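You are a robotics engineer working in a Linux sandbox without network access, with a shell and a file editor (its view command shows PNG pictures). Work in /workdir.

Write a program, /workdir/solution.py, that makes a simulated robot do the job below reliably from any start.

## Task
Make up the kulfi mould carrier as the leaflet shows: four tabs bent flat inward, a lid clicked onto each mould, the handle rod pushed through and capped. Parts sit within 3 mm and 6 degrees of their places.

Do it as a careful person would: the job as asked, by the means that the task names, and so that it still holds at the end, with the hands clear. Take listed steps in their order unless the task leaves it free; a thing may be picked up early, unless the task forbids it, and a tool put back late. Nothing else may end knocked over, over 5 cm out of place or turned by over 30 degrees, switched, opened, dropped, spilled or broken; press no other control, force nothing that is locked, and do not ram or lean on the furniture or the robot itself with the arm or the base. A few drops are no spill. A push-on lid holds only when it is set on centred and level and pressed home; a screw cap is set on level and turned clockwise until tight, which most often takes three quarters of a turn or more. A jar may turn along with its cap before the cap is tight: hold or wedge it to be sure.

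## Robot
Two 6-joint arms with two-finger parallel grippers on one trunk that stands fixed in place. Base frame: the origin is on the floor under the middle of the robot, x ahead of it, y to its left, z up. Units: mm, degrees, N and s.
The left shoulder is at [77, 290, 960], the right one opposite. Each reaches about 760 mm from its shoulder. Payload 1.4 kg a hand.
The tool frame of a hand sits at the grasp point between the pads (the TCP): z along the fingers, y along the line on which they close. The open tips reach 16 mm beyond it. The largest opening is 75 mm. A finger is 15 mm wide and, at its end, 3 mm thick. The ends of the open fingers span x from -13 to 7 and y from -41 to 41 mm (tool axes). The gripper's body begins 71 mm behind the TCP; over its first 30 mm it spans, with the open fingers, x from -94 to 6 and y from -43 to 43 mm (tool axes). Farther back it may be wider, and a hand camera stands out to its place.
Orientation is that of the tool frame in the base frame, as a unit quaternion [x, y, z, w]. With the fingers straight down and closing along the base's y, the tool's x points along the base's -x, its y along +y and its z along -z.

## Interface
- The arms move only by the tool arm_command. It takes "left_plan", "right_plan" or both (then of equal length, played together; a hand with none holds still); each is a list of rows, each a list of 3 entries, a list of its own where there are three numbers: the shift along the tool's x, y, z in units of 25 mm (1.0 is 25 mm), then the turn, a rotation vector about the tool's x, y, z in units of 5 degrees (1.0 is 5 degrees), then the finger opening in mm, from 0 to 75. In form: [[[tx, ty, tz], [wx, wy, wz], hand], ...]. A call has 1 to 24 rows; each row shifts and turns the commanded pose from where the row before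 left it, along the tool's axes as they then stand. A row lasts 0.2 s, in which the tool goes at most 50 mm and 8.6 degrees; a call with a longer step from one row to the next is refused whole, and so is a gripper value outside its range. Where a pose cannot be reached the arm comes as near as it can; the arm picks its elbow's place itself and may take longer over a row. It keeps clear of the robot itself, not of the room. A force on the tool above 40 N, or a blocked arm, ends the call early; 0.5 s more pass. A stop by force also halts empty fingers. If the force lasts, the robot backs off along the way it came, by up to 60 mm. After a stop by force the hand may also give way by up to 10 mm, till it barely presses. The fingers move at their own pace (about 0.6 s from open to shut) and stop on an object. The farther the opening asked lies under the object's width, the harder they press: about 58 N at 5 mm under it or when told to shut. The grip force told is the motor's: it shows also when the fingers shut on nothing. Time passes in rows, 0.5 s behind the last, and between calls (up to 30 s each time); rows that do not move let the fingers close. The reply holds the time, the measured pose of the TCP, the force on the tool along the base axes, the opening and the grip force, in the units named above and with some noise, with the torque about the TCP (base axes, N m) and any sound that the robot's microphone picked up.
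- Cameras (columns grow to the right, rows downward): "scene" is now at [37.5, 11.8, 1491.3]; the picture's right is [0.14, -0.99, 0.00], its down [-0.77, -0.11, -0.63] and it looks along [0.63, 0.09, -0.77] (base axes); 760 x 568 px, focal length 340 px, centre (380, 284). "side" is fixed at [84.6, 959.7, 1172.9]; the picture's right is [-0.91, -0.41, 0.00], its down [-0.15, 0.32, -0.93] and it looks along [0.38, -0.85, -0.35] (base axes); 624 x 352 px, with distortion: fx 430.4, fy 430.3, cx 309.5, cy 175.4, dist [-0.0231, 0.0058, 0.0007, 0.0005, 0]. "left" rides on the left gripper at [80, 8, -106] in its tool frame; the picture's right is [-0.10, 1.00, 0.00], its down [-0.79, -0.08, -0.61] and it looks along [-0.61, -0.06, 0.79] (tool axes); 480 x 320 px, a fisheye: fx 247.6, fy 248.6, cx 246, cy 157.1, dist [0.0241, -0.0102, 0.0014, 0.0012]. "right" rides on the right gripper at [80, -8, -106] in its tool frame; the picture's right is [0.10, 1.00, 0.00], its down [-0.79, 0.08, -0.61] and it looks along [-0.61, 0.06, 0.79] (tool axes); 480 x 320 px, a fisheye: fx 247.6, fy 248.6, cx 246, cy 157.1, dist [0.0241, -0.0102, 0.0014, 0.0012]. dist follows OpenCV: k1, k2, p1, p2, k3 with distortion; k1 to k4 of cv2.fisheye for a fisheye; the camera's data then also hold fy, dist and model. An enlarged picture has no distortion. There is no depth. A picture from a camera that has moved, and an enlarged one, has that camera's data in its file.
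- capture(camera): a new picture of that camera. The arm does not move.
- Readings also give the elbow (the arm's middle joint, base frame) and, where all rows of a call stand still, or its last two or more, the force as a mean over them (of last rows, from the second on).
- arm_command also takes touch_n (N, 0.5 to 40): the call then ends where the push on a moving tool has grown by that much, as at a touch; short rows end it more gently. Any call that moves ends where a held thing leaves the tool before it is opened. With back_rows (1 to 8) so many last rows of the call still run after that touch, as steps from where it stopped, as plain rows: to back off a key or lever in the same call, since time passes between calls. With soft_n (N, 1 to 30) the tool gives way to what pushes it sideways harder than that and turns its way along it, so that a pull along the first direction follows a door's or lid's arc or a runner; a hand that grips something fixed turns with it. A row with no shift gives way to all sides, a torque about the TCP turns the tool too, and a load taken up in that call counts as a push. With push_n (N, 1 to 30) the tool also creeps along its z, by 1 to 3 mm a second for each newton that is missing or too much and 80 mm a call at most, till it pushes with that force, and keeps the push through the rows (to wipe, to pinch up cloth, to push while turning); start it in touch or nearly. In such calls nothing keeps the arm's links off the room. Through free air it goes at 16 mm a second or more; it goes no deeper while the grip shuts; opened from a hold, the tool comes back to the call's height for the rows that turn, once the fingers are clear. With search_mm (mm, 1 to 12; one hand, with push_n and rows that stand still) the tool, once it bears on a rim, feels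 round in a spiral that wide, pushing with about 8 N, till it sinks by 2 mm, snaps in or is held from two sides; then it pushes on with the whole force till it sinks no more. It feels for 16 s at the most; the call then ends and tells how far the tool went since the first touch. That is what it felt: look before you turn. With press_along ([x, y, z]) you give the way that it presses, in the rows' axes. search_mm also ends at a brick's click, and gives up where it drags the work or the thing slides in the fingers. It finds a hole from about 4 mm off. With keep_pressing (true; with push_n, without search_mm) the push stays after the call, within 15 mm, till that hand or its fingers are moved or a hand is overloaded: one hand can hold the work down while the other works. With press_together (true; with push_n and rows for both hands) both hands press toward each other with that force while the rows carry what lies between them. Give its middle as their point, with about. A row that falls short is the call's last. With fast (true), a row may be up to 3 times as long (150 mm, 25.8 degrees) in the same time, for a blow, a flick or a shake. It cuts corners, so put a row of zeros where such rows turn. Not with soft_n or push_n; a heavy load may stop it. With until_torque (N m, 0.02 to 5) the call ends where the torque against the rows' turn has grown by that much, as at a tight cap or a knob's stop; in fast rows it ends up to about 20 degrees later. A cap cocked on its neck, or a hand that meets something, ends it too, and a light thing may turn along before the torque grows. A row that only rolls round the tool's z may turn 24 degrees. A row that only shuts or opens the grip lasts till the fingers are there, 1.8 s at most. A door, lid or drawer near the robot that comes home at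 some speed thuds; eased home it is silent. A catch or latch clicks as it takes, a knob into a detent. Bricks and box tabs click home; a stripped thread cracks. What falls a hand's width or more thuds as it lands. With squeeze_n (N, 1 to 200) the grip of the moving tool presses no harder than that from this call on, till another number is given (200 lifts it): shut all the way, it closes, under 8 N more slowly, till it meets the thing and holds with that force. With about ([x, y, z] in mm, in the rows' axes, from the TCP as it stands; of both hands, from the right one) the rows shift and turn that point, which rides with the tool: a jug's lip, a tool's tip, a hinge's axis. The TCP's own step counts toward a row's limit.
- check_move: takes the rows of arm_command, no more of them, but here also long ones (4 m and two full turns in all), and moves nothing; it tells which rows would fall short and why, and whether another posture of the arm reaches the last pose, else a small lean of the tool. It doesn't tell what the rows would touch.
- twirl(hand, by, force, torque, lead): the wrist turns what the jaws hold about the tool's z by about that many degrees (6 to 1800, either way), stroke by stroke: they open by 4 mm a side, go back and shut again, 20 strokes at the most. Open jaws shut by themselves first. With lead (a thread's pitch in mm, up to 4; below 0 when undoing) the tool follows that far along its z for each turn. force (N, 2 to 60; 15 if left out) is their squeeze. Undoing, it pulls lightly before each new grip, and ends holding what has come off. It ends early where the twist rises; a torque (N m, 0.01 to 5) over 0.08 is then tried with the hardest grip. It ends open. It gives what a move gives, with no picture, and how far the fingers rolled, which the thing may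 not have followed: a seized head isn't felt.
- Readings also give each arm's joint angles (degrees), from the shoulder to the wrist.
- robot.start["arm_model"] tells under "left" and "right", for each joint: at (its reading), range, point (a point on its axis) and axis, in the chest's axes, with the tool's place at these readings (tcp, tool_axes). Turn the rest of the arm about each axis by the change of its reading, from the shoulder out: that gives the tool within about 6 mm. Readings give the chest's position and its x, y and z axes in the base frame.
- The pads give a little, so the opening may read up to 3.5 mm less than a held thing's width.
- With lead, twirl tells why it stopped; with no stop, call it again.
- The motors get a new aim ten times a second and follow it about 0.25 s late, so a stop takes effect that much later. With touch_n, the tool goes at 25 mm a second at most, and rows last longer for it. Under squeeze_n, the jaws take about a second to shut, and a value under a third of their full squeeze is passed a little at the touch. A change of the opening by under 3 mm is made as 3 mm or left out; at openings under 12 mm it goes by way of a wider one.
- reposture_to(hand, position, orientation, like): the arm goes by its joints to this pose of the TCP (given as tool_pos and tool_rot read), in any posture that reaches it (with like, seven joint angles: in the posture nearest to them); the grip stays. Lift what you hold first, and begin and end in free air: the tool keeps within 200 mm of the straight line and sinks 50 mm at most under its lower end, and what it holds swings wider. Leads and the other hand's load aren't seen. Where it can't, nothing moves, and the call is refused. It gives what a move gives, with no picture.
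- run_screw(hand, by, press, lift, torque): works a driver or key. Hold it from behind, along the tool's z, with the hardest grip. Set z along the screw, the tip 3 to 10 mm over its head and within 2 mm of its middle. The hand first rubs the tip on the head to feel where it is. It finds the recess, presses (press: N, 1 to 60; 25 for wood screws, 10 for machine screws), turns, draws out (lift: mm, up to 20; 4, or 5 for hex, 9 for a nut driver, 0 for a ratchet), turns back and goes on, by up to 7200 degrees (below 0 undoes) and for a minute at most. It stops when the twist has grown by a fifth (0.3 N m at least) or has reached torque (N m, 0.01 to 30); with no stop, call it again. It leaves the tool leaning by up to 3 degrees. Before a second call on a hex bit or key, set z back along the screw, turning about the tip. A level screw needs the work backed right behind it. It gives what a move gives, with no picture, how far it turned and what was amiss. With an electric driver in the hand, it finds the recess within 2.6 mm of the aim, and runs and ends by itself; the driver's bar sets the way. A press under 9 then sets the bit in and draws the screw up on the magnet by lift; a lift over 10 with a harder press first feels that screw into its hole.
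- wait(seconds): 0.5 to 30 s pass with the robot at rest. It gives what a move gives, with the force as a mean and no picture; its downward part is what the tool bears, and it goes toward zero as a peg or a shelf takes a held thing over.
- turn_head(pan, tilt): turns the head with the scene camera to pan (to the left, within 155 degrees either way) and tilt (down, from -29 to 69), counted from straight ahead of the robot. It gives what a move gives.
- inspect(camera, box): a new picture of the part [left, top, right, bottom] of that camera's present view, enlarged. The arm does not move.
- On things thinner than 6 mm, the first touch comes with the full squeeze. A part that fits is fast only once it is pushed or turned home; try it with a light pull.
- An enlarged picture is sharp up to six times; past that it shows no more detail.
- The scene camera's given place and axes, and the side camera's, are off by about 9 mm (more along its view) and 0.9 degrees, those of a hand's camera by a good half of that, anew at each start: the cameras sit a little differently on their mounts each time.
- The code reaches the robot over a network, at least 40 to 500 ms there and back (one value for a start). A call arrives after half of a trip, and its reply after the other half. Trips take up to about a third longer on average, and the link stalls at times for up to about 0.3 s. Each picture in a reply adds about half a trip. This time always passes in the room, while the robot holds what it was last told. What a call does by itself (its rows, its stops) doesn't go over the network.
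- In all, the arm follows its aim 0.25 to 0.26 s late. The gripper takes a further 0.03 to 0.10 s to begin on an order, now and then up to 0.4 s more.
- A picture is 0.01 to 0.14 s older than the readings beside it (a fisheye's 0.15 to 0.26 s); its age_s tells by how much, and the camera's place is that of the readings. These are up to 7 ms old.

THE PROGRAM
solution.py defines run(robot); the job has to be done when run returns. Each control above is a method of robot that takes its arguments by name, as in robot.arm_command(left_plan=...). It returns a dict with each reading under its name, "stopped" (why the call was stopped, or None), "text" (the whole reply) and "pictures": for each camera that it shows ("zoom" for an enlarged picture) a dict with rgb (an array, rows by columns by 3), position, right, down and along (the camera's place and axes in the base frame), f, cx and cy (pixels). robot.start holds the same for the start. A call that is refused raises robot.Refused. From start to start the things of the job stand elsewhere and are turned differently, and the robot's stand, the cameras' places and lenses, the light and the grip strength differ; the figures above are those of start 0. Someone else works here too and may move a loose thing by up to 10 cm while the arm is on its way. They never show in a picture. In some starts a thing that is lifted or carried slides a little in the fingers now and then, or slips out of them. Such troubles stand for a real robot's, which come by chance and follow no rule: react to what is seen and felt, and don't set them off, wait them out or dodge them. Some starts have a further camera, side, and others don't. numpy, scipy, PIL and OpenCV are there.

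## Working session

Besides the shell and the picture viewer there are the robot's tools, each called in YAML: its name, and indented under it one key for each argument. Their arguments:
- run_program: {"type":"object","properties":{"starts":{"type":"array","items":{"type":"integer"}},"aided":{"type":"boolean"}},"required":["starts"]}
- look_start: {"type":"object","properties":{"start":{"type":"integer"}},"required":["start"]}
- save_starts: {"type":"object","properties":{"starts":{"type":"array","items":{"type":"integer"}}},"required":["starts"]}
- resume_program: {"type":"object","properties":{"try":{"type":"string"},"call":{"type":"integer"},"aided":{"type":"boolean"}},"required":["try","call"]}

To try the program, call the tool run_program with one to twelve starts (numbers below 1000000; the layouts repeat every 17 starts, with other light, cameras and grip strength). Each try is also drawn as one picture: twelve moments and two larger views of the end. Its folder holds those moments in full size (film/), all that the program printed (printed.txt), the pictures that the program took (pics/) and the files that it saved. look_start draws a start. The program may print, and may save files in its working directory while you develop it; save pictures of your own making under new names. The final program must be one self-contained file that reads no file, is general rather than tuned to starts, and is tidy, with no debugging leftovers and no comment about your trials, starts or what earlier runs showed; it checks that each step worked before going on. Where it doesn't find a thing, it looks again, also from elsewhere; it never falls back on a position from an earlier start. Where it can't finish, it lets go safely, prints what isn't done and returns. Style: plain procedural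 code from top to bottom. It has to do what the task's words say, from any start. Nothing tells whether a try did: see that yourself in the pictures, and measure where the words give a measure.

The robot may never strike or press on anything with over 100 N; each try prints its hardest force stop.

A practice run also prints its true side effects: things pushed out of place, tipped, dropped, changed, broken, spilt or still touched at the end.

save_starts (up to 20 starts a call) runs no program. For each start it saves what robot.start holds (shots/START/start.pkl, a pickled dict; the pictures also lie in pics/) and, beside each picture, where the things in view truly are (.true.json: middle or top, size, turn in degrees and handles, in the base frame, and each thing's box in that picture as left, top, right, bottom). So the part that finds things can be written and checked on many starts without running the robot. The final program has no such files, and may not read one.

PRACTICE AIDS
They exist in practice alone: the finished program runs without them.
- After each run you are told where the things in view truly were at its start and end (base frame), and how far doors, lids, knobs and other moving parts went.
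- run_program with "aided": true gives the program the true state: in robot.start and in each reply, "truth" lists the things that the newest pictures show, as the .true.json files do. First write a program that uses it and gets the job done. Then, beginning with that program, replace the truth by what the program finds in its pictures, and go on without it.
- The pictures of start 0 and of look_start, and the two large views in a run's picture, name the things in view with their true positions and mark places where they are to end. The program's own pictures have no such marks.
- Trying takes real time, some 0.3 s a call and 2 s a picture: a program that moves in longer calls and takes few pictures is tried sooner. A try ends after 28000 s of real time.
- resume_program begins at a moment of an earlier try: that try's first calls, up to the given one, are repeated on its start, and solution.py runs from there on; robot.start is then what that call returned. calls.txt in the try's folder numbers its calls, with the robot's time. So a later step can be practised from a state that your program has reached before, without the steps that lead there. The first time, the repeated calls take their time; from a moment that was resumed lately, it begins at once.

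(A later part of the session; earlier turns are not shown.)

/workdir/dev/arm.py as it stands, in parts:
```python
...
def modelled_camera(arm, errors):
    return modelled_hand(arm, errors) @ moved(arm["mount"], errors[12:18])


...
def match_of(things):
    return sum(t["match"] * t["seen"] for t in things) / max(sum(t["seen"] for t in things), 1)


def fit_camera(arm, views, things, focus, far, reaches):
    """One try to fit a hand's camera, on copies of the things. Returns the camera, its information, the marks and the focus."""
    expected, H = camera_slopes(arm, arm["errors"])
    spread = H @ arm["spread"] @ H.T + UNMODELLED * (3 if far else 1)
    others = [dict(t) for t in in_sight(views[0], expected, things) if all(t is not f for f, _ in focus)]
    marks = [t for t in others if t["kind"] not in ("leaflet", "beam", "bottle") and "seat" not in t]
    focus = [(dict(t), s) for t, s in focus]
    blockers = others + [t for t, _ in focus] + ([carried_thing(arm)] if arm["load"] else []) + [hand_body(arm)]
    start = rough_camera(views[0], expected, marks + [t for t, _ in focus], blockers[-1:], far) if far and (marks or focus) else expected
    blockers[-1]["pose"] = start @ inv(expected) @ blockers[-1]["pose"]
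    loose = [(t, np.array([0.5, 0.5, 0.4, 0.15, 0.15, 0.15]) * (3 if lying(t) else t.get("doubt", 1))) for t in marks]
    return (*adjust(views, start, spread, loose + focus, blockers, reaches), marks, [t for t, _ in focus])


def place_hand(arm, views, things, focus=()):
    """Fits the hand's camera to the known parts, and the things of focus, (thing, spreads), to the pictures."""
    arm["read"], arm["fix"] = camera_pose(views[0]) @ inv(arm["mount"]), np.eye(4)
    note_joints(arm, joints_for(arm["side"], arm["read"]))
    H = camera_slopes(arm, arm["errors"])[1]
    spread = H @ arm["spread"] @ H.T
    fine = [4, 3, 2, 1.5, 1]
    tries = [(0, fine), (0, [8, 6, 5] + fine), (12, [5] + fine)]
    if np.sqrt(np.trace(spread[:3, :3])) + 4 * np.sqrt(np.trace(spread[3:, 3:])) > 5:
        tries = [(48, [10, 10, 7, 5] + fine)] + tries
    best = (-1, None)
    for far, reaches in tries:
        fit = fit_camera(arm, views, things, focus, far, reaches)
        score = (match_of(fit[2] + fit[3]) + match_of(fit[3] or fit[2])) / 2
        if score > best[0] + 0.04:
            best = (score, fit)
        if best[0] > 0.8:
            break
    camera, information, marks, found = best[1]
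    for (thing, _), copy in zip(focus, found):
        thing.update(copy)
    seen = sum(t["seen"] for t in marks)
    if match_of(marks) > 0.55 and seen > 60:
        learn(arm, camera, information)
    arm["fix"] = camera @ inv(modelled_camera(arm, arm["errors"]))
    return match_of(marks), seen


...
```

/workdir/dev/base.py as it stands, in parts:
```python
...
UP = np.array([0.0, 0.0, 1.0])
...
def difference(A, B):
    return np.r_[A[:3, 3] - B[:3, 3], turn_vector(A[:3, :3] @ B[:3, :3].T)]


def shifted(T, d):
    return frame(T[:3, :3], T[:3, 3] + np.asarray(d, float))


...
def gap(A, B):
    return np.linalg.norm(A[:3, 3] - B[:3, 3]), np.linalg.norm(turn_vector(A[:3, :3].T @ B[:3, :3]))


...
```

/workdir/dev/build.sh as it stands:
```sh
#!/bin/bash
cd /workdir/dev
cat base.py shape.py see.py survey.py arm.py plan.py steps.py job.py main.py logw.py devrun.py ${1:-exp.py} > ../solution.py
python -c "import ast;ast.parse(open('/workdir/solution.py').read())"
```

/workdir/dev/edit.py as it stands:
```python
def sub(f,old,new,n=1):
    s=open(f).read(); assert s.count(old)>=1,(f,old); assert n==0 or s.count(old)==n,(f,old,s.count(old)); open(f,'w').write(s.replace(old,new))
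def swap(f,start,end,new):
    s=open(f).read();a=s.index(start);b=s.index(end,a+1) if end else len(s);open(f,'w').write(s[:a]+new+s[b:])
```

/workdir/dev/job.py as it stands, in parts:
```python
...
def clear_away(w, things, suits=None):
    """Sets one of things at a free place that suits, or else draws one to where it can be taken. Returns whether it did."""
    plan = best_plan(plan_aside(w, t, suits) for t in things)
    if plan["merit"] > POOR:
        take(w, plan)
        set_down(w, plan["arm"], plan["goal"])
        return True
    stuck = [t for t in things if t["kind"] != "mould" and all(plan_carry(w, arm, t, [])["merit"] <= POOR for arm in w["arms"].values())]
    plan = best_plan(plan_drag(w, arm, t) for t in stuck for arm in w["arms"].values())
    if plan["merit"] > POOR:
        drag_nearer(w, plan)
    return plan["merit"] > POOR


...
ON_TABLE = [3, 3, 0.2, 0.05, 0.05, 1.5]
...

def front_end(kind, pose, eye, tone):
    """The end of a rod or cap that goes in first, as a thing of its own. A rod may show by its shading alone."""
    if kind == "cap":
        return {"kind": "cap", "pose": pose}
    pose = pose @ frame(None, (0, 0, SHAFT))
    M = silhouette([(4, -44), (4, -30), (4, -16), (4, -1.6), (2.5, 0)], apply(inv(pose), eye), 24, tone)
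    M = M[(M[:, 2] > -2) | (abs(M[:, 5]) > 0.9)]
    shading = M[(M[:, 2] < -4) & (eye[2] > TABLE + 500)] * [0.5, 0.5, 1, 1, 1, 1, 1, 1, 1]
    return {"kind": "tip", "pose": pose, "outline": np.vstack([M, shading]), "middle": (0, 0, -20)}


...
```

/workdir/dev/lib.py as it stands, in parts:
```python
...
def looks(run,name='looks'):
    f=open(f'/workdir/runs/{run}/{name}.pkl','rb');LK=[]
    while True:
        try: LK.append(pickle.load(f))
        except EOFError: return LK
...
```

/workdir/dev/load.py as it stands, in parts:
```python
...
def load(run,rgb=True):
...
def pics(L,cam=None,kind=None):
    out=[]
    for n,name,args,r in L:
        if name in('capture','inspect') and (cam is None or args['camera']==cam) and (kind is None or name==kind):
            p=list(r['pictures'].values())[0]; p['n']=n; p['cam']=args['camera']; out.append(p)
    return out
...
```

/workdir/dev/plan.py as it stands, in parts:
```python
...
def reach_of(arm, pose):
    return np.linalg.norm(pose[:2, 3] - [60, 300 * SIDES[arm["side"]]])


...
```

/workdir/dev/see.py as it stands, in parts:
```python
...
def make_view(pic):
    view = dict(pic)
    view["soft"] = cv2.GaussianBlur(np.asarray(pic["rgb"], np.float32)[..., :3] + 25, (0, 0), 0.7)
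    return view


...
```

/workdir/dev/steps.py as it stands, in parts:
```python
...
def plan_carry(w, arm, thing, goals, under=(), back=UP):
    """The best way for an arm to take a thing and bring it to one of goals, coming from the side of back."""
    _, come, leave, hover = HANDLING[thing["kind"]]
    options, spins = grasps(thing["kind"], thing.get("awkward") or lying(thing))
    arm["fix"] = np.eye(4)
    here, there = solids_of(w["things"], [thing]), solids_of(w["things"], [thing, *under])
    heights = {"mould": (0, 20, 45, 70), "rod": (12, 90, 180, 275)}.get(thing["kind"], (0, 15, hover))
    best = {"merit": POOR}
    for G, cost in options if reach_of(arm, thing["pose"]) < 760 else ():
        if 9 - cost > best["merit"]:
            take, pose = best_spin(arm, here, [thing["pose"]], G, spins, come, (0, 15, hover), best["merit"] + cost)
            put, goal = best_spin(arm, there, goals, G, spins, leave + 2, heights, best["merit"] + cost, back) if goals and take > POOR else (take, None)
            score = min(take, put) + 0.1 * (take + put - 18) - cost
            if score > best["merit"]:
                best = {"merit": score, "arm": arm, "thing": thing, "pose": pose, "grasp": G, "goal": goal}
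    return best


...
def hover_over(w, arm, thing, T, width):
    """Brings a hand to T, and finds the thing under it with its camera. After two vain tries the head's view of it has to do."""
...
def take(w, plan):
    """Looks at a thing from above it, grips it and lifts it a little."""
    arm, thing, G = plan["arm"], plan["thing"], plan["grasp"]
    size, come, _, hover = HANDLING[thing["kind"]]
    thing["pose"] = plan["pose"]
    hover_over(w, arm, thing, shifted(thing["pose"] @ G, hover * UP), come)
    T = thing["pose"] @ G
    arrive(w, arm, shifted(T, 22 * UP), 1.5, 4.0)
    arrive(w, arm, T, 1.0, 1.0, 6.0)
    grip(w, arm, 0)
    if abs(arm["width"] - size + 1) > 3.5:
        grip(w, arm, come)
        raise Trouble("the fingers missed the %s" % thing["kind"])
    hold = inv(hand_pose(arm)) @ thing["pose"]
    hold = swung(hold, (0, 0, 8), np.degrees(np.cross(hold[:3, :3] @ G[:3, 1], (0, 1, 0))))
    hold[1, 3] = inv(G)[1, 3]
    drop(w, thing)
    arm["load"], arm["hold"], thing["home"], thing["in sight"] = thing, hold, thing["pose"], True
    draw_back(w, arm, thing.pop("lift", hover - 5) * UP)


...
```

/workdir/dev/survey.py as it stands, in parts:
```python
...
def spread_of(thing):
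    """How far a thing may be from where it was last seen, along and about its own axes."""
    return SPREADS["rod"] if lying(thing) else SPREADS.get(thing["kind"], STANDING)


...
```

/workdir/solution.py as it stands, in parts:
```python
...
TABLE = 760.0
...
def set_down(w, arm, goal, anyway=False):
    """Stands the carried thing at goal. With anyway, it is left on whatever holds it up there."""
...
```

```bash
cd /workdir/dev; python - <<'E'
from edit import *
sub('arm.py','def fit_camera(arm, views, things, focus, far, reaches):','def fit_camera(arm, views, things, focus, far, slack, reaches):')
sub('arm.py','UNMODELLED * (3 if far else 1)','UNMODELLED * slack')
sub('arm.py','''    tries = [(0, fine), (0, [8, 6, 5] + fine), (12, [5] + fine)]''','''    tries = [(0, 1, fine), (0, 1, [8, 6, 5] + fine), (12, 3, [5] + fine), (0, 36, [8, 6, 5] + fine)]''')
sub('arm.py','tries = [(48, [10, 10, 7, 5] + fine)] + tries','tries = [(48, 3, [10, 10, 7, 5] + fine)] + tries')
sub('arm.py','''    for far, reaches in tries:
        fit = fit_camera(arm, views, things, focus, far, reaches)
        score = (match_of(fit[2] + fit[3]) + match_of(fit[3] or fit[2])) / 2''','''    for far, slack, reaches in tries:
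        fit = fit_camera(arm, views, things, focus, far, slack, reaches)
        score = (match_of(fit[2] + fit[3]) + match_of(fit[3] or fit[2])) / 2 - slack / 400''')
# failed grasps are remembered
sub('steps.py','''    for G, cost in options if reach_of(arm, thing["pose"]) < 760 else ():
        if 9 - cost > best["merit"]:''','''    for G, cost in options if reach_of(arm, thing["pose"]) < 760 else ():
        cost += 2.5 * sum(side == arm["side"] and gap(G, tried)[1] < 1 for side, tried in thing.get("tried", []))
        if 9 - cost > best["merit"]:''')
sub('steps.py','''    thing["pose"] = plan["pose"]
    hover_over(w, arm, thing, shifted(thing["pose"] @ G, hover * UP), come)''','''    thing.update(pose=plan["pose"], tried=thing.get("tried", []) + [(arm["side"], G)])
    hover_over(w, arm, thing, shifted(thing["pose"] @ G, hover * UP), come)''')
sub('steps.py','''    """The best way for an arm to take a thing and bring it to one of goals, coming from the side of back."""''','''    """The best way for an arm to take a thing and bring it to one of goals, from the side of back. Grasps that have failed cost more."""''')
E
grep -n "doubt=6" steps.py job.py; cat > t67.py <<'E'
from lib import *
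import lib,glob
from concurrent.futures import ProcessPoolExecutor
def one_run(run):
    L=load(run);P={p['n']:p for p in pics(L)};out=[]
    for n,arm,things,focus in looks(run):
        if not focus or n not in P: continue
        f=focus[0]
        if f['match']>0.72: continue
        v=make_view(P[n]);t=[t for t in things if t['kind']==f['kind'] and np.allclose(t['pose'],f['pose'])][0]
        r=[]
        for slack in (1,36):
            cam,info,marks,found=fit_camera(arm,[v],things,[(t,ON_TABLE if t['kind']=='plate' and any(x['kind']=='tab' for x in things) else spread_of(t))],0,slack,[8,6,5,4,3,2,1.5,1])
            r.append(((match_of(marks+found)+match_of(found))/2,found[0]['match'],found[0]['seen'],difference(cam,modelled_camera(arm,arm['errors']))[:3].round(1)))
        out.append('%s %d %s %s was %.2f | %.2f %.2f/%d %s | %.2f %.2f/%d %s'%(run,n,arm['side'][0],f['kind'],f['match'],*r[0],*r[1]))
    return out
runs=[d.split('/')[-1] for d in sorted(glob.glob('/workdir/runs/03[35]_start*'))]
with ProcessPoolExecutor(2) as ex:
    for o in ex.map(one_run,runs): print('\n'.join(o)) if o else None
E
python t67.py
```

```text
steps.py:326:    thing.update(pose=pose, doubt=6, awkward=False, unseen=0)
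job.py:72:    thing.update(pose=shifted(thing["pose"], -way_to(arm, T) * [1, 1, 0]), doubt=6, unseen=0)
033_start51 395 l lid was 0.69 | 0.65 0.65/54 [-0.2  0.2  0.2] | 0.70 0.70/54 [-0.8 -2.1  0.3]
033_start51 422 r lid was 0.54 | 0.69 0.52/54 [ 0.3 -0.2  0.1] | 0.71 0.54/54 [ 0.4 -0.3  0.2]
033_start51 473 r lid was 0.63 | 0.74 0.61/54 [ 0.  -0.1  0.5] | 0.78 0.69/54 [-0.9  0.5  0.7]
033_start51 634 l plate was 0.70 | 0.76 0.71/70 [0.2 0.2 0.3] | 0.85 0.83/69 [-0.7 -1.6 -3.5]
033_start52 46 r lid was 0.00 | 0.33 0.00/54 [ 0.1  0.2 -0.4] | 0.33 0.00/54 [ 0.3  0.2 -0.7]
033_start52 510 l rod was 0.71 | 0.77 0.74/66 [ 0.2 -2.   0. ] | 0.75 0.73/66 [-0.2 -2.6  0.6]
033_start53 326 l lid was 0.70 | 0.75 0.69/54 [ 0.3 -0.7  0.4] | 0.72 0.63/54 [ 0.5 -2.2  0.7]
033_start53 386 r lid was 0.67 | 0.77 0.72/54 [ 0.8 -0.   0.4] | 0.75 0.70/54 [ 0.6  0.8 -0.1]
033_start53 407 r lid was 0.65 | 0.72 0.65/54 [0.5 0.3 0.4] | 0.70 0.61/54 [0.9 0.7 0.7]
033_start54 413 r lid was 0.52 | 0.65 0.54/54 [-0.  -0.2 -0.3] | 0.65 0.54/54 [ 0.1 -0.7 -1. ]
033_start54 435 r lid was 0.50 | 0.62 0.52/54 [ 0.2 -0.2  0. ] | 0.61 0.50/54 [ 0.3 -0.7 -0.4]
033_start55 290 r plate was 0.60 | 0.55 0.58/112 [-0.6 -0.6  0.1] | 0.71 0.82/121 [-0.6 -1.9 -5.3]
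033_start55 384 r lid was 0.50 | 0.68 0.52/54 [ 0.1 -0.6  0.6] | 0.67 0.50/54 [-0.1 -0.8  0.3]
033_start56 440 l lid was 0.65 | 0.75 0.70/54 [ 0.1 -0.2  0.3] | 0.75 0.72/54 [ 0.2 -0.6  1.2]
033_start56 513 r lid was 0.56 | 0.71 0.59/54 [0.2 1.  0.3] | 0.69 0.56/54 [0.9 1.4 0.6]
033_start58 404 r lid was 0.50 | 0.61 0.50/54 [0.1 0.5 0. ] | 0.61 0.50/54 [ 0.4  0.3 -0.3]
033_start59 446 r lid was 0.44 | 0.58 0.46/54 [0.4 0.  0.4] | 0.59 0.46/54 [ 1.  -0.  -0.5]
033_start61 457 r lid was 0.57 | 0.70 0.57/54 [0.  0.6 0.1] | 0.70 0.57/54 [0.1 0.8 0.2]
033_start61 541 r lid was 0.41 | 0.62 0.43/37 [ 0.4  0.5 -0.7] | 0.59 0.38/37 [ 0.8  0.8 -0.9]
033_start64 381 l lid was 0.70 | 0.72 0.67/54 [ 0.1 -0.4  0.1] | 0.76 0.72/54 [ 0.2 -1.7  0. ]
033_start64 452 r lid was 0.54 | 0.65 0.54/54 [ 0.3 -0.   0.2] | 0.62 0.50/54 [ 1.  -0.7  1.1]
033_start64 661 r mould was 0.07 | 0.41 0.12/40 [-0.1 -0.3 -0.4] | 0.42 0.12/40 [ 0.9 -0.4 -0.4]
033_start65 381 r lid was 0.59 | 0.72 0.59/54 [ 0.3 -0.2  0.1] | 0.72 0.59/54 [ 1.3 -1.1 -0.5]
033_start65 462 r lid was 0.70 | 0.80 0.72/54 [-0.1  0.4  0.3] | 0.80 0.72/54 [-0.6  1.   0.6]
033_start65 564 l plate was 0.72 | 0.73 0.73/71 [0.  0.  0.1] | 0.83 0.82/72 [ 0.5 -2.3 -0.4]
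035_start70 283 r mould was 0.68 | 0.84 0.82/62 [ 0.7 -0.5  0.5] | 0.84 0.81/62 [ 1.1 -0.7  0. ]
035_start74 134 r plate was 0.57 | 0.58 0.53/60 [1.2 0.1 1.3] | 0.51 0.46/65 [ 1.6 -2.  -2.5]
035_start74 155 r plate was 0.35 | 0.39 0.37/52 [-0.1 -0.   0.1] | 0.68 0.73/51 [ 2.1  3.5 -9.9]
035_start74 193 r plate was 0.50 | 0.54 0.52/63 [-0.9 -0.2 -2. ] | 0.77 0.80/60 [ 0.3  3.8 -6.9]
035_start74 220 r plate was 0.55 | 0.61 0.60/88 [ 0.4 -0.3 -2. ] | 0.76 0.78/83 [ 3.1  5.2 -5.7]
035_start75 254 r mould was 0.53 | 0.53 0.50/62 [ 0.5 -0.9 -0.1] | 0.57 0.53/62 [ 0.6 -0.9  0.3]
```

```bash
cd /workdir/dev; python - <<'E'
from edit import *
sub('job.py','''        set_down(w, plan["arm"], plan["goal"])
        return True''','''        set_down(w, plan["arm"], plan["goal"])
        plan["thing"]["tried"] = []
        return True''')
sub('job.py','doubt=6, unseen=0)','doubt=6, unseen=0)')
sub('job.py','''def front_end(kind, pose, eye, tone):
    """The end of a rod or cap that goes in first, as a thing of its own. A rod may show by its shading alone."""''','''def front_end(kind, pose, eye, tone):
    """The end of a rod or cap that goes in first, as a thing of its own. From high above, a rod may show by its shading alone."""''')
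sub('job.py','''    shading = M[(M[:, 2] < -4) & (eye[2] > TABLE + 500)] * [0.5, 0.5, 1, 1, 1, 1, 1, 1, 1]
    return {"kind": "tip", "pose": pose, "outline": np.vstack([M, shading]), "middle": (0, 0, -20)}''','''    if eye[2] > TABLE + 500:
        M = np.vstack([M, M[M[:, 2] < -4] * [0.5, 0.5, 1, 1, 1, 1, 1, 1, 1]])
    return {"kind": "tip", "pose": pose, "outline": M, "middle": (0, 0, -20)}''')
E
./build.sh; cp ../solution.py old/036.py; cat dry.py | head -70
```

```text
from lib import *
import lib,copy
from layouts import layout
W=pickle.load(open('world.pkl','rb'))
def world_for(k):
    if k in W: things=[{'kind':t['kind'],'pose':t['pose']} for t in W[k][1]]
    else:
        things=[]
        if k==0: things=[{'kind':t['kind'],'pose':t['pose']} for t in pickle.load(open(glob.glob('/workdir/runs/006_start0/ck_cal*')[0],'rb'))['things']]
        else: return None
    for kind, under in (("plate", "cover"), ("rod", "cradle")):
        for t in [t for t in things if t["kind"] == kind]:
            along = t["pose"][:3, 0 if kind == "plate" else 2]
            things.append({"kind": under, "pose": upright(*t["pose"][:2, 3], TABLE, np.degrees(np.arctan2(along[1], along[0])))})
    things+=[{'kind':'bottle','pose':t['pose']@frame(None,(-91,1166,0))} for t in things if t['kind']=='beam']
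    w=fake_world(things);w["front"] = min(t["pose"][0, 3] for t in things if t["kind"] in ("lid", "cap", "mould", "rod"))
    for arm in w['arms'].values():
        arm['errors'][:]=0;arm['aim']=arm['read']=link_frames(arm['side'],arm['q'])[-1]
    return w
out=[]
def send(w,moves):
    for arm,poses in moves:
        w['rows']=w.get('rows',0)+len(poses)
        arm['aim']=arm['read']=poses[-1];q=joints_for(arm['side'],poses[-1])
        if q is not None: arm['q']=q
        arm['width']=max(arm['grip'],w.get('size',0)-1 if arm['grip']==0 and w.get('taking') else arm['width'] if arm['load'] else 0)
    w['heard']='snap'
def sight_load(*a): return 0
def wound_up(arm,T,force=None,point=None):
    if joints_to(arm,T,-1.5) is None: raise Trouble('reach')
    return T
def look(w,arm,focus=()):
    for t,_ in focus:
        t['match'],t['seen']=1,100
        w['size']=HANDLING[t['kind']][0]
def head_look(w,focus,*a,**k):
    for arm in w['arms'].values():
        if arm['load']: carried_thing(arm)
    for t,_ in focus: t['match'],t['seen']=1,100
_take=take
def take(w,plan):
    z=(plan['pose']@plan['grasp'])[2,2]
    g=plan['goal'];out.append('%s%s%.0f/%.0f%s'%(plan['arm']['side'][0].upper(),plan['thing']['kind'][:3],np.degrees(np.arccos(-z)),plan['merit'],'>(%d,%d)'%tuple(g[:2,3]) if g is not None and abs(g[2,3]-TABLE)<0.1 else ''))
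    w['taking']=True;_take(w,plan);w['taking']=False
def log(*a):
    if a[0] in('twist','poke'): out.append('%s%s%s'%(a[1][0].upper(),a[0][0],a[2])+('l%d' %a[3] if a[0]=='twist' and a[3] else '')+('short' if a[0]=='twist' and a[4]<45 else ''))
    if a[0] in ('rod','cap'): out.append(' '.join(str(np.round(x,1)) if not isinstance(x,str) else x for x in a))
def feel_for_slots(*a): return True
def seen_bend(*a): return 90
def review(w):
    park_both(w);return []
for n in 'send sight_load wound_up look head_look take log feel_for_slots seen_bend review'.split(): setattr(lib,n,globals()[n])
if __name__=='__main__':
    for k in [int(a) for a in sys.argv[1:]] or [0]+list(W):
        w=world_for(k);out.clear();t0=time.time()
        try:
            for step in (place_pan,fit_plate,bend_tabs,set_moulds,press_lids,push_rod,press_cap):
                step(w);out.append('|')
        except Trouble as e: out.append('TROUBLE '+str(e))
        print(k,'%.0fs'%(time.time()-t0),w['rows'],*out,flush=True)
```

run_program:
  starts: [81,98,91,94,96,97,100,101,85,87,89,95]

```text
start 81: the program ran to its end; ended at 1247 s after 712 calls; force stops 0; side effects: none; picture: runs/036_start81/film.png
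truly, at the start (base frame, mm): carrier pan middle [495.0, 205.0, 786.0], turned -92.0 degrees; hole plate middle [549.0, 505.0, 824.0], turned 90.0 degrees; kulfi mould middle [376.0, 194.0, 803.0], turned -130.0 degrees; kulfi mould middle [669.0, -54.0, 803.0], turned 125.0 degrees; kulfi mould middle [600.0, 68.0, 803.0], turned 111.0 degrees; kulfi mould middle [381.0, 126.0, 803.0], turned 162.0 degrees; kulfi mould middle [591.0, -226.0, 803.0], turned 101.0 degrees; kulfi mould middle [673.0, -224.0, 803.0], turned -95.0 degrees; handle rod middle [416.0, 464.0, 780.0], turned -180.0 degrees; mould lid middle [416.0, -120.0, 766.0], turned -5.0 degrees; mould lid middle [465.0, -208.0, 766.0], turned -7.0 degrees; mould lid middle [404.0, 2.0, 766.0], turned 172.0 degrees; mould lid middle [360.0, 298.0, 766.0], turned 94.0 degrees; mould lid middle [711.0, 81.0, 766.0], turned 168.0 degrees; mould lid middle [390.0, -219.0, 766.0], turned -64.0 degrees; rod cap middle [351.0, 522.0, 768.0], turned -102.0 degrees
truly, at the end (base frame, mm): carrier pan middle [387.0, 92.0, 786.0], turned -92.0 degrees; hole plate middle [385.0, 91.0, 858.0], turned 88.0 degrees; kulfi mould middle [420.0, 150.0, 806.0], turned -141.0 degrees; kulfi mould middle [351.0, 36.0, 805.0], turned 142.0 degrees; kulfi mould middle [416.0, 33.0, 805.0], turned 78.0 degrees; kulfi mould middle [418.0, 91.0, 806.0], turned 142.0 degrees; kulfi mould middle [355.0, 152.0, 805.0], turned 152.0 degrees; kulfi mould middle [351.0, 92.0, 805.0], turned -43.0 degrees; handle rod middle [385.0, 92.0, 894.0], turned -2.0 degrees; mould lid middle [416.0, 33.0, 845.0], turned 9.0 degrees; mould lid middle [418.0, 91.0, 845.0], turned 34.0 degrees; mould lid middle [355.0, 152.0, 845.0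], turned -170.0 degrees; mould lid middle [420.0, 149.0, 845.0], turned 39.0 degrees; mould lid middle [351.0, 36.0, 845.0], turned 129.0 degrees; mould lid middle [351.0, 92.0, 845.0], turned -25.0 degrees; rod cap middle [379.0, -29.0, 894.0], turned 178.0 degrees
Taking stock, because something is in the way of the right hand.
The carrier is made up.

start 98: the program ran to its end; ended at 1054 s after 563 calls; force stops 0; side effects: none; picture: runs/036_start98/film.png
truly, at the start (base frame, mm): carrier pan middle [495.0, 205.0, 786.0], turned -92.0 degrees; hole plate middle [549.0, 505.0, 824.0], turned 90.0 degrees; kulfi mould middle [376.0, 194.0, 803.0], turned -130.0 degrees; kulfi mould middle [669.0, -54.0, 803.0], turned 125.0 degrees; kulfi mould middle [600.0, 68.0, 803.0], turned 111.0 degrees; kulfi mould middle [381.0, 126.0, 803.0], turned 162.0 degrees; kulfi mould middle [591.0, -226.0, 803.0], turned 101.0 degrees; kulfi mould middle [673.0, -224.0, 803.0], turned -95.0 degrees; handle rod middle [416.0, 464.0, 780.0], turned 180.0 degrees; mould lid middle [416.0, -121.0, 766.0], turned -5.0 degrees; mould lid middle [465.0, -208.0, 766.0], turned -7.0 degrees; mould lid middle [404.0, 2.0, 766.0], turned 172.0 degrees; mould lid middle [360.0, 298.0, 766.0], turned 94.0 degrees; mould lid middle [711.0, 81.0, 766.0], turned 168.0 degrees; mould lid middle [390.0, -220.0, 766.0], turned -64.0 degrees; rod cap middle [352.0, 522.0, 768.0], turned -102.0 degrees
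truly, at the end (base frame, mm): carrier pan middle [387.0, 83.0, 786.0], turned -90.0 degrees; hole plate middle [387.0, 81.0, 858.0], turned 90.0 degrees; kulfi mould middle [419.0, 82.0, 805.0], turned -147.0 degrees; kulfi mould middle [353.0, 22.0, 805.0], turned 144.0 degrees; kulfi mould middle [420.0, 22.0, 805.0], turned 82.0 degrees; kulfi mould middle [353.0, 138.0, 805.0], turned 158.0 degrees; kulfi mould middle [420.0, 141.0, 806.0], turned 142.0 degrees; kulfi mould middle [353.0, 80.0, 805.0], turned -42.0 degrees; handle rod middle [416.0, 464.0, 780.0], turned 180.0 degrees; mould lid middle [353.0, 80.0, 845.0], turned 27.0 degrees; mould lid middle [419.0, 82.0, 845.0], turned 38.0 degrees; mould lid middle [353.0, 138.0, 845.0], turned 179.0 degrees; mould lid middle [420.0, 141.0, 845.0], turned 53.0 degrees; mould lid middle [723.0, 78.0, 766.0], turned -160.0 degrees; mould lid middle [420.0, 22.0, 845.0], turned -21.0 degrees; rod cap middle [352.0, 522.0, 768.0], turned -102.0 degrees
Taking stock, because something is in the way of the right hand.
Taking stock, because the lid is not where it was.
Taking stock, because no way to bring a lid to the carrier.
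Taking stock, because no way to bring a lid to the carrier.
Taking stock, because no way to bring a lid to the carrier.
Taking stock, because no way to bring a lid to the carrier.
Taking stock, because no way to bring a lid to the carrier.
Taking stock, because no way to bring a lid to the carrier.
Not done: lids clicked on (5 of 6); rod through the eyes (0 of 1); cap clicked on (0 of 1).

start 91: the program ran to its end; ended at 1376 s after 622 calls; force stops 0; side effects: none; picture: runs/036_start91/film.png
truly, at the start (base frame, mm): carrier pan middle [479.0, 187.0, 786.0], turned 174.0 degrees; hole plate middle [569.0, 512.0, 820.0], turned 92.0 degrees; kulfi mould middle [694.0, -48.0, 803.0], turned -132.0 degrees; kulfi mould middle [685.0, -208.0, 803.0], turned 1.0 degrees; kulfi mould middle [681.0, -147.0, 803.0], turned 5.0 degrees; kulfi mould middle [520.0, 48.0, 803.0], turned 85.0 degrees; kulfi mould middle [389.0, -279.0, 803.0], turned 115.0 degrees; kulfi mould middle [646.0, -267.0, 803.0], turned -98.0 degrees; handle rod middle [432.0, 429.0, 780.0], turned 161.0 degrees; mould lid middle [380.0, 3.0, 766.0], turned 81.0 degrees; mould lid middle [379.0, -150.0, 766.0], turned -72.0 degrees; mould lid middle [461.0, -276.0, 766.0], turned -17.0 degrees; mould lid middle [451.0, -16.0, 766.0], turned 169.0 degrees; mould lid middle [454.0, -112.0, 766.0], turned -97.0 degrees; mould lid middle [472.0, -203.0, 766.0], turned 177.0 degrees; rod cap middle [463.0, 38.0, 768.0], turned 178.0 degrees
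truly, at the end (base frame, mm): carrier pan middle [402.0, 180.0, 786.0], turned -87.0 degrees; hole plate middle [402.0, 179.0, 858.0], turned 93.0 degrees; kulfi mould middle [437.0, 124.0, 806.0], turned -109.0 degrees; kulfi mould middle [435.0, 182.0, 805.0], turned 33.0 degrees; kulfi mould middle [373.0, 121.0, 805.0], turned 25.0 degrees; kulfi mould middle [431.0, 240.0, 805.0], turned 83.0 degrees; kulfi mould middle [366.0, 237.0, 806.0], turned 173.0 degrees; kulfi mould middle [369.0, 179.0, 805.0], turned -49.0 degrees; handle rod middle [403.0, 181.0, 894.0], turned 3.0 degrees; mould lid middle [431.0, 240.0, 845.0], turned 93.0 degrees; mould lid middle [435.0, 182.0, 845.0], turned -53.0 degrees; mould lid middle [369.0, 179.0, 845.0], turned 29.0 degrees; mould lid middle [365.0, 236.0, 845.0], turned 132.0 degrees; mould lid middle [437.0, 124.0, 845.0], turned -86.0 degrees; mould lid middle [373.0, 121.0, 845.0], turned -126.0 degrees; rod cap middle [410.0, 59.0, 894.0], turned 3.0 degrees
Taking stock, because a pose is out of the right arm's reach.
Not done: tabs bent flat (3 of 4).

start 94: the program ran to its end; ended at 1129 s after 625 calls; force stops 0; side effects: none; picture: runs/036_start94/film.png
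truly, at the start (base frame, mm): carrier pan middle [530.0, 240.0, 786.0], turned -89.0 degrees; hole plate middle [534.0, 596.0, 821.0], turned -89.0 degrees; kulfi mould middle [412.0, 136.0, 803.0], turned -11.0 degrees; kulfi mould middle [600.0, 88.0, 803.0], turned -101.0 degrees; kulfi mould middle [627.0, -161.0, 803.0], turned 89.0 degrees; kulfi mould middle [474.0, -103.0, 803.0], turned 95.0 degrees; kulfi mould middle [693.0, 88.0, 803.0], turned 24.0 degrees; kulfi mould middle [687.0, -28.0, 803.0], turned 132.0 degrees; handle rod middle [416.0, 495.0, 780.0], turned 171.0 degrees; mould lid middle [353.0, 66.0, 766.0], turned 92.0 degrees; mould lid middle [465.0, 55.0, 766.0], turned 0.0 degrees; mould lid middle [366.0, -12.0, 766.0], turned -112.0 degrees; mould lid middle [427.0, -219.0, 766.0], turned 145.0 degrees; mould lid middle [442.0, -39.0, 766.0], turned 171.0 degrees; mould lid middle [558.0, -169.0, 766.0], turned -159.0 degrees; rod cap middle [433.0, 273.0, 768.0], turned 55.0 degrees
truly, at the end (base frame, mm): carrier pan middle [403.0, 120.0, 786.0], turned -91.0 degrees; hole plate middle [404.0, 119.0, 858.0], turned -91.0 degrees; kulfi mould middle [437.0, 177.0, 806.0], turned -4.0 degrees; kulfi mould middle [370.0, 119.0, 806.0], turned -130.0 degrees; kulfi mould middle [435.0, 118.0, 806.0], turned 117.0 degrees; kulfi mould middle [371.0, 178.0, 806.0], turned 111.0 degrees; kulfi mould middle [435.0, 61.0, 805.0], turned 27.0 degrees; kulfi mould middle [369.0, 61.0, 805.0], turned 140.0 degrees; handle rod middle [405.0, 121.0, 894.0], turned 179.0 degrees; mould lid middle [437.0, 177.0, 845.0], turned 88.0 degrees; mould lid middle [435.0, 61.0, 845.0], turned -5.0 degrees; mould lid middle [436.0, 118.0, 845.0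], turned -122.0 degrees; mould lid middle [371.0, 178.0, 845.0], turned -173.0 degrees; mould lid middle [369.0, 61.0, 845.0], turned 137.0 degrees; mould lid middle [370.0, 119.0, 845.0], turned -114.0 degrees; rod cap middle [402.0, -1.0, 894.0], turned 179.0 degrees
The carrier is made up.

start 96: the program ran to its end; ended at 1423 s after 661 calls; force stops 0; side effects: none; picture: runs/036_start96/film.png
truly, at the start (base frame, mm): carrier pan middle [533.0, 183.0, 786.0], turned 85.0 degrees; hole plate middle [561.0, 440.0, 824.0], turned -90.0 degrees; kulfi mould middle [694.0, -108.0, 803.0], turned 26.0 degrees; kulfi mould middle [477.0, -136.0, 803.0], turned 64.0 degrees; kulfi mould middle [639.0, -295.0, 803.0], turned -152.0 degrees; kulfi mould middle [488.0, 20.0, 803.0], turned 137.0 degrees; kulfi mould middle [686.0, -218.0, 803.0], turned 58.0 degrees; kulfi mould middle [550.0, -267.0, 803.0], turned 108.0 degrees; handle rod middle [444.0, 437.0, 780.0], turned -173.0 degrees; mould lid middle [403.0, 163.0, 766.0], turned -174.0 degrees; mould lid middle [405.0, 85.0, 766.0], turned -42.0 degrees; mould lid middle [362.0, -229.0, 766.0], turned -31.0 degrees; mould lid middle [403.0, -33.0, 766.0], turned -121.0 degrees; mould lid middle [463.0, -235.0, 766.0], turned 56.0 degrees; mould lid middle [384.0, -146.0, 766.0], turned 11.0 degrees; rod cap middle [410.0, 258.0, 768.0], turned -117.0 degrees
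truly, at the end (base frame, mm): carrier pan middle [402.0, 85.0, 786.0], turned 90.0 degrees; hole plate middle [401.0, 84.0, 858.0], turned -90.0 degrees; kulfi mould middle [369.0, 84.0, 805.0], turned 68.0 degrees; kulfi mould middle [434.0, 85.0, 805.0], turned 84.0 degrees; kulfi mould middle [369.0, 27.0, 805.0], turned -110.0 degrees; kulfi mould middle [434.0, 143.0, 805.0], turned 140.0 degrees; kulfi mould middle [435.0, 26.0, 805.0], turned 40.0 degrees; kulfi mould middle [369.0, 143.0, 805.0], turned 162.0 degrees; handle rod middle [401.0, 86.0, 894.0], turned -180.0 degrees; mould lid middle [434.0, 143.0, 845.0], turned 168.0 degrees; mould lid middle [369.0, 84.0, 845.0], turned -35.0 degrees; mould lid middle [369.0, 143.0, 845.0], turned 10.0 degrees; mould lid middle [369.0, 27.0, 845.0], turned -92.0 degrees; mould lid middle [435.0, 26.0, 845.0], turned 87.0 degrees; mould lid middle [434.0, 85.0, 845.0], turned 30.0 degrees; rod cap middle [402.0, -36.0, 894.0], turned 0.0 degrees
The carrier is made up.

start 97: the program ran to its end; ended at 1121 s after 652 calls; force stops 1, the hardest at 40 N; side effects: none; picture: runs/036_start97/film.png
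truly, at the start (base frame, mm): carrier pan middle [535.0, 235.0, 786.0], turned 100.0 degrees; hole plate middle [538.0, 511.0, 819.0], turned 83.0 degrees; kulfi mould middle [692.0, -101.0, 803.0], turned -124.0 degrees; kulfi mould middle [506.0, -272.0, 803.0], turned -91.0 degrees; kulfi mould middle [686.0, -225.0, 803.0], turned -168.0 degrees; kulfi mould middle [404.0, 118.0, 803.0], turned 113.0 degrees; kulfi mould middle [553.0, -188.0, 809.0], turned -174.0 degrees; kulfi mould middle [406.0, -314.0, 803.0], turned -141.0 degrees; handle rod middle [392.0, 436.0, 780.0], turned -169.0 degrees; mould lid middle [354.0, 33.0, 766.0], turned -135.0 degrees; mould lid middle [446.0, -101.0, 766.0], turned -118.0 degrees; mould lid middle [402.0, -218.0, 766.0], turned -69.0 degrees; mould lid middle [464.0, 33.0, 766.0], turned -175.0 degrees; mould lid middle [572.0, 24.0, 766.0], turned -81.0 degrees; mould lid middle [479.0, -174.0, 766.0], turned -96.0 degrees; rod cap middle [381.0, 180.0, 768.0], turned -54.0 degrees
truly, at the end (base frame, mm): carrier pan middle [402.0, 97.0, 786.0], turned 90.0 degrees; hole plate middle [401.0, 96.0, 858.0], turned 90.0 degrees; kulfi mould middle [367.0, 40.0, 805.0], turned -97.0 degrees; kulfi mould middle [435.0, 96.0, 805.0], turned -55.0 degrees; kulfi mould middle [366.0, 96.0, 805.0], turned -113.0 degrees; kulfi mould middle [435.0, 155.0, 805.0], turned 119.0 degrees; kulfi mould middle [370.0, 154.0, 805.0], turned -131.0 degrees; kulfi mould middle [433.0, 39.0, 805.0], turned -82.0 degrees; handle rod middle [401.0, 98.0, 894.0], turned 180.0 degrees; mould lid middle [435.0, 155.0, 845.0], turned -156.0 degrees; mould lid middle [435.0, 96.0, 845.0], turned -98.0 degrees; mould lid middle [370.0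, 154.0, 845.0], turned -25.0 degrees; mould lid middle [366.0, 96.0, 845.0], turned -159.0 degrees; mould lid middle [367.0, 40.0, 845.0], turned -74.0 degrees; mould lid middle [433.0, 39.0, 845.0], turned -66.0 degrees; rod cap middle [400.0, -24.0, 894.0], turned 0.0 degrees
Taking stock, because the plate is not where it was.
The carrier is made up.

start 100: the program ran to its end; ended at 1100 s after 621 calls; force stops 0; side effects: none; picture: runs/036_start100/film.png
truly, at the start (base frame, mm): carrier pan middle [537.0, 260.0, 786.0], turned -105.0 degrees; hole plate middle [526.0, 510.0, 824.0], turned -92.0 degrees; kulfi mould middle [610.0, 98.0, 803.0], turned -35.0 degrees; kulfi mould middle [691.0, -170.0, 803.0], turned -175.0 degrees; kulfi mould middle [459.0, -199.0, 803.0], turned -7.0 degrees; kulfi mould middle [522.0, 103.0, 803.0], turned 19.0 degrees; kulfi mould middle [595.0, -182.0, 803.0], turned -81.0 degrees; kulfi mould middle [504.0, -128.0, 803.0], turned 163.0 degrees; handle rod middle [420.0, 566.0, 780.0], turned 177.0 degrees; mould lid middle [366.0, 74.0, 766.0], turned -160.0 degrees; mould lid middle [401.0, -39.0, 766.0], turned -85.0 degrees; mould lid middle [413.0, -113.0, 766.0], turned -74.0 degrees; mould lid middle [446.0, 61.0, 766.0], turned -179.0 degrees; mould lid middle [469.0, -34.0, 766.0], turned -87.0 degrees; mould lid middle [388.0, -202.0, 766.0], turned 34.0 degrees; rod cap middle [391.0, 238.0, 768.0], turned -5.0 degrees
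truly, at the end (base frame, mm): carrier pan middle [407.0, 127.0, 786.0], turned -90.0 degrees; hole plate middle [407.0, 127.0, 858.0], turned -90.0 degrees; kulfi mould middle [373.0, 186.0, 805.0], turned -29.0 degrees; kulfi mould middle [373.0, 69.0, 805.0], turned -155.0 degrees; kulfi mould middle [439.0, 128.0, 805.0], turned 22.0 degrees; kulfi mould middle [439.0, 186.0, 805.0], turned 26.0 degrees; kulfi mould middle [439.0, 68.0, 805.0], turned -27.0 degrees; kulfi mould middle [373.0, 127.0, 805.0], turned -168.0 degrees; handle rod middle [408.0, 128.0, 894.0], turned 180.0 degrees; mould lid middle [439.0, 68.0, 845.0], turned -163.0 degrees; mould lid middle [373.0, 69.0, 845.0], turned -90.0 degrees; mould lid middle [439.0, 186.0, 845.0], turned -54.0 degrees; mould lid middle [373.0, 127.0, 845.0], turned 138.0 degrees; mould lid middle [373.0, 186.0, 845.0], turned -69.0 degrees; mould lid middle [439.0, 128.0, 845.0], turned 64.0 degrees; rod cap middle [407.0, 7.0, 894.0], turned 0.0 degrees
Taking stock, because the lid is not where it was.
Taking stock, because something is in the way of the right hand.
The carrier is made up.

start 101: the program ran to its end; ended at 1066 s after 631 calls; force stops 0; side effects: none; picture: runs/036_start101/film.png
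truly, at the start (base frame, mm): carrier pan middle [537.0, 57.0, 786.0], turned -90.0 degrees; hole plate middle [555.0, 330.0, 824.0], turned -90.0 degrees; kulfi mould middle [689.0, -279.0, 803.0], turned -143.0 degrees; kulfi mould middle [494.0, -386.0, 803.0], turned -154.0 degrees; kulfi mould middle [472.0, -108.0, 803.0], turned -180.0 degrees; kulfi mould middle [564.0, -93.0, 803.0], turned 146.0 degrees; kulfi mould middle [695.0, -138.0, 803.0], turned -88.0 degrees; kulfi mould middle [398.0, -411.0, 803.0], turned 24.0 degrees; handle rod middle [438.0, 363.0, 780.0], turned 171.0 degrees; mould lid middle [388.0, -138.0, 766.0], turned 177.0 degrees; mould lid middle [386.0, -218.0, 766.0], turned -71.0 degrees; mould lid middle [392.0, -329.0, 766.0], turned -86.0 degrees; mould lid middle [401.0, 56.0, 766.0], turned -146.0 degrees; mould lid middle [481.0, -220.0, 766.0], turned -91.0 degrees; mould lid middle [479.0, -286.0, 766.0], turned -9.0 degrees; rod cap middle [362.0, 337.0, 768.0], turned 128.0 degrees
truly, at the end (base frame, mm): carrier pan middle [388.0, 82.0, 786.0], turned -92.0 degrees; hole plate middle [388.0, 81.0, 858.0], turned -92.0 degrees; kulfi mould middle [354.0, 83.0, 805.0], turned -92.0 degrees; kulfi mould middle [356.0, 141.0, 805.0], turned -91.0 degrees; kulfi mould middle [424.0, 139.0, 806.0], turned -152.0 degrees; kulfi mould middle [420.0, 22.0, 805.0], turned 173.0 degrees; kulfi mould middle [353.0, 24.0, 805.0], turned -60.0 degrees; kulfi mould middle [420.0, 80.0, 805.0], turned 89.0 degrees; handle rod middle [389.0, 82.0, 894.0], turned -2.0 degrees; mould lid middle [356.0, 141.0, 845.0], turned -156.0 degrees; mould lid middle [420.0, 80.0, 845.0], turned -42.0 degrees; mould lid middle [354.0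, 83.0, 845.0], turned -23.0 degrees; mould lid middle [424.0, 139.0, 845.0], turned -165.0 degrees; mould lid middle [353.0, 24.0, 845.0], turned -27.0 degrees; mould lid middle [420.0, 22.0, 845.0], turned 42.0 degrees; rod cap middle [385.0, -39.0, 894.0], turned -2.0 degrees
The carrier is made up.

start 85: the program ran to its end; ended at 1292 s after 744 calls; force stops 0; side effects: none; picture: runs/036_start85/film.png
truly, at the start (base frame, mm): carrier pan middle [515.0, 152.0, 786.0], turned -85.0 degrees; hole plate middle [533.0, 449.0, 824.0], turned -80.0 degrees; kulfi mould middle [665.0, -43.0, 803.0], turned -152.0 degrees; kulfi mould middle [682.0, -267.0, 803.0], turned 155.0 degrees; kulfi mould middle [685.0, -152.0, 803.0], turned 31.0 degrees; kulfi mould middle [479.0, -215.0, 803.0], turned 88.0 degrees; kulfi mould middle [565.0, -282.0, 803.0], turned 5.0 degrees; kulfi mould middle [438.0, -303.0, 803.0], turned 137.0 degrees; handle rod middle [407.0, 461.0, 780.0], turned -173.0 degrees; mould lid middle [392.0, 136.0, 766.0], turned -150.0 degrees; mould lid middle [381.0, 23.0, 766.0], turned 64.0 degrees; mould lid middle [417.0, -220.0, 766.0], turned -94.0 degrees; mould lid middle [467.0, -2.0, 766.0], turned -176.0 degrees; mould lid middle [482.0, -116.0, 766.0], turned -93.0 degrees; mould lid middle [408.0, -129.0, 766.0], turned -166.0 degrees; rod cap middle [611.0, 218.0, 768.0], turned 0.0 degrees
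truly, at the end (base frame, mm): carrier pan middle [426.0, 113.0, 786.0], turned -91.0 degrees; hole plate middle [427.0, 113.0, 858.0], turned -90.0 degrees; kulfi mould middle [459.0, 53.0, 805.0], turned -137.0 degrees; kulfi mould middle [395.0, 113.0, 805.0], turned -152.0 degrees; kulfi mould middle [394.0, 54.0, 805.0], turned 63.0 degrees; kulfi mould middle [460.0, 172.0, 805.0], turned 131.0 degrees; kulfi mould middle [460.0, 112.0, 805.0], turned 44.0 degrees; kulfi mould middle [394.0, 172.0, 805.0], turned -170.0 degrees; handle rod middle [427.0, 115.0, 894.0], turned 180.0 degrees; mould lid middle [394.0, 54.0, 845.0], turned -142.0 degrees; mould lid middle [459.0, 53.0, 845.0], turned 56.0 degrees; mould lid middle [395.0, 113.0, 845.0], turned -52.0 degrees; mould lid middle [460.0, 112.0, 845.0], turned 178.0 degrees; mould lid middle [394.0, 172.0, 845.0], turned -64.0 degrees; mould lid middle [460.0, 172.0, 845.0], turned -148.0 degrees; rod cap middle [427.0, -7.0, 894.0], turned 0.0 degrees
Taking stock, because something is in the way of the right hand.
Taking stock, because the fingers missed the lid.
The carrier is made up.

start 87: the program ran to its end; ended at 1125 s after 595 calls; force stops 0; side effects: none; picture: runs/036_start87/film.png
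truly, at the start (base frame, mm): carrier pan middle [471.0, 180.0, 786.0], turned 14.0 degrees; hole plate middle [549.0, 458.0, 819.0], turned 92.0 degrees; kulfi mould middle [485.0, -185.0, 803.0], turned -106.0 degrees; kulfi mould middle [672.0, -184.0, 803.0], turned 81.0 degrees; kulfi mould middle [692.0, 63.0, 803.0], turned 163.0 degrees; kulfi mould middle [578.0, -197.0, 803.0], turned -16.0 degrees; kulfi mould middle [691.0, -9.0, 803.0], turned -145.0 degrees; kulfi mould middle [553.0, -87.0, 809.0], turned -90.0 degrees; handle rod middle [414.0, 539.0, 780.0], turned 178.0 degrees; mould lid middle [461.0, 306.0, 766.0], turned -91.0 degrees; mould lid middle [481.0, -28.0, 766.0], turned -6.0 degrees; mould lid middle [348.0, -23.0, 766.0], turned -126.0 degrees; mould lid middle [376.0, 51.0, 766.0], turned -10.0 degrees; mould lid middle [387.0, -185.0, 766.0], turned -59.0 degrees; mould lid middle [399.0, -102.0, 766.0], turned -87.0 degrees; rod cap middle [480.0, 538.0, 768.0], turned 12.0 degrees
truly, at the end (base frame, mm): carrier pan middle [387.0, 137.0, 786.0], turned 90.0 degrees; hole plate middle [387.0, 136.0, 858.0], turned 91.0 degrees; kulfi mould middle [354.0, 196.0, 806.0], turned -52.0 degrees; kulfi mould middle [420.0, 138.0, 806.0], turned 133.0 degrees; kulfi mould middle [419.0, 78.0, 805.0], turned -180.0 degrees; kulfi mould middle [353.0, 78.0, 806.0], turned 36.0 degrees; kulfi mould middle [354.0, 137.0, 805.0], turned -114.0 degrees; kulfi mould middle [421.0, 196.0, 806.0], turned -60.0 degrees; handle rod middle [388.0, 138.0, 894.0], turned -179.0 degrees; mould lid middle [420.0, 138.0, 845.0], turned -149.0 degrees; mould lid middle [419.0, 78.0, 845.0], turned 24.0 degrees; mould lid middle [353.0, 78.0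, 845.0], turned -108.0 degrees; mould lid middle [421.0, 196.0, 845.0], turned 6.0 degrees; mould lid middle [354.0, 137.0, 845.0], turned -29.0 degrees; mould lid middle [354.0, 195.0, 845.0], turned -58.0 degrees; rod cap middle [389.0, 16.0, 894.0], turned 1.0 degrees
Taking stock, because the lid is not where it was.
The carrier is made up.

start 89: the program ran to its end; ended at 1226 s after 597 calls; force stops 0; side effects: none; picture: runs/036_start89/film.png
truly, at the start (base frame, mm): carrier pan middle [500.0, 47.0, 786.0], turned 94.0 degrees; hole plate middle [528.0, 375.0, 824.0], turned -100.0 degrees; kulfi mould middle [685.0, -301.0, 803.0], turned -147.0 degrees; kulfi mould middle [618.0, -84.0, 803.0], turned 102.0 degrees; kulfi mould middle [689.0, -202.0, 803.0], turned 84.0 degrees; kulfi mould middle [553.0, -163.0, 809.0], turned -90.0 degrees; kulfi mould middle [630.0, -394.0, 803.0], turned 36.0 degrees; kulfi mould middle [390.0, -242.0, 803.0], turned 68.0 degrees; handle rod middle [404.0, 321.0, 780.0], turned -177.0 degrees; mould lid middle [466.0, -227.0, 766.0], turned 114.0 degrees; mould lid middle [405.0, -123.0, 766.0], turned 105.0 degrees; mould lid middle [416.0, -330.0, 766.0], turned 172.0 degrees; mould lid middle [479.0, -139.0, 766.0], turned -85.0 degrees; mould lid middle [380.0, -35.0, 766.0], turned -101.0 degrees; mould lid middle [467.0, -402.0, 766.0], turned 167.0 degrees; rod cap middle [388.0, 79.0, 768.0], turned 145.0 degrees
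truly, at the end (base frame, mm): carrier pan middle [387.0, 55.0, 786.0], turned 90.0 degrees; hole plate middle [387.0, 54.0, 858.0], turned -90.0 degrees; kulfi mould middle [353.0, -4.0, 805.0], turned -110.0 degrees; kulfi mould middle [420.0, 55.0, 805.0], turned 119.0 degrees; kulfi mould middle [355.0, 55.0, 805.0], turned 124.0 degrees; kulfi mould middle [354.0, 113.0, 805.0], turned -51.0 degrees; kulfi mould middle [421.0, -4.0, 806.0], turned 76.0 degrees; kulfi mould middle [420.0, 113.0, 806.0], turned 107.0 degrees; handle rod middle [386.0, 55.0, 894.0], turned 180.0 degrees; mould lid middle [420.0, 113.0, 845.0], turned 155.0 degrees; mould lid middle [355.0, 55.0, 845.0], turned 133.0 degrees; mould lid middle [420.0, 55.0, 845.0], turned -148.0 degrees; mould lid middle [354.0, 113.0, 845.0], turned -54.0 degrees; mould lid middle [421.0, -4.0, 845.0], turned -84.0 degrees; mould lid middle [353.0, -4.0, 845.0], turned -81.0 degrees; rod cap middle [386.0, -67.0, 894.0], turned 180.0 degrees
Taking stock, because a pose is out of the left arm's reach.
The carrier is made up.

start 95: the program ran to its end; ended at 1191 s after 699 calls; force stops 0; side effects: none; picture: runs/036_start95/film.png
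truly, at the start (base frame, mm): carrier pan middle [515.0, 200.0, 786.0], turned -90.0 degrees; hole plate middle [534.0, 464.0, 824.0], turned -81.0 degrees; kulfi mould middle [387.0, 135.0, 803.0], turned 118.0 degrees; kulfi mould middle [473.0, -193.0, 803.0], turned 151.0 degrees; kulfi mould middle [468.0, 9.0, 803.0], turned -106.0 degrees; kulfi mould middle [688.0, -68.0, 803.0], turned -4.0 degrees; kulfi mould middle [596.0, -226.0, 803.0], turned 64.0 degrees; kulfi mould middle [681.0, 26.0, 803.0], turned 35.0 degrees; handle rod middle [414.0, 507.0, 780.0], turned -179.0 degrees; mould lid middle [383.0, 53.0, 766.0], turned -97.0 degrees; mould lid middle [380.0, -124.0, 766.0], turned 82.0 degrees; mould lid middle [400.0, -205.0, 766.0], turned 116.0 degrees; mould lid middle [576.0, 59.0, 766.0], turned 92.0 degrees; mould lid middle [693.0, -149.0, 766.0], turned 82.0 degrees; mould lid middle [461.0, -103.0, 766.0], turned -139.0 degrees; rod cap middle [359.0, 373.0, 768.0], turned -179.0 degrees
truly, at the end (base frame, mm): carrier pan middle [397.0, 88.0, 786.0], turned -91.0 degrees; hole plate middle [396.0, 87.0, 858.0], turned -90.0 degrees; kulfi mould middle [430.0, 146.0, 805.0], turned 126.0 degrees; kulfi mould middle [429.0, 89.0, 805.0], turned 180.0 degrees; kulfi mould middle [364.0, 146.0, 805.0], turned -90.0 degrees; kulfi mould middle [363.0, 89.0, 805.0], turned 28.0 degrees; kulfi mould middle [428.0, 29.0, 805.0], turned 106.0 degrees; kulfi mould middle [362.0, 30.0, 805.0], turned 53.0 degrees; handle rod middle [396.0, 89.0, 894.0], turned -180.0 degrees; mould lid middle [429.0, 89.0, 845.0], turned -103.0 degrees; mould lid middle [430.0, 146.0, 845.0], turned 89.0 degrees; mould lid middle [428.0, 29.0, 845.0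], turned 146.0 degrees; mould lid middle [363.0, 89.0, 845.0], turned 100.0 degrees; mould lid middle [362.0, 30.0, 845.0], turned 123.0 degrees; mould lid middle [364.0, 146.0, 845.0], turned -110.0 degrees; rod cap middle [396.0, -33.0, 894.0], turned 0.0 degrees
Taking stock, because the cap is not where it was.
The carrier is made up.
```

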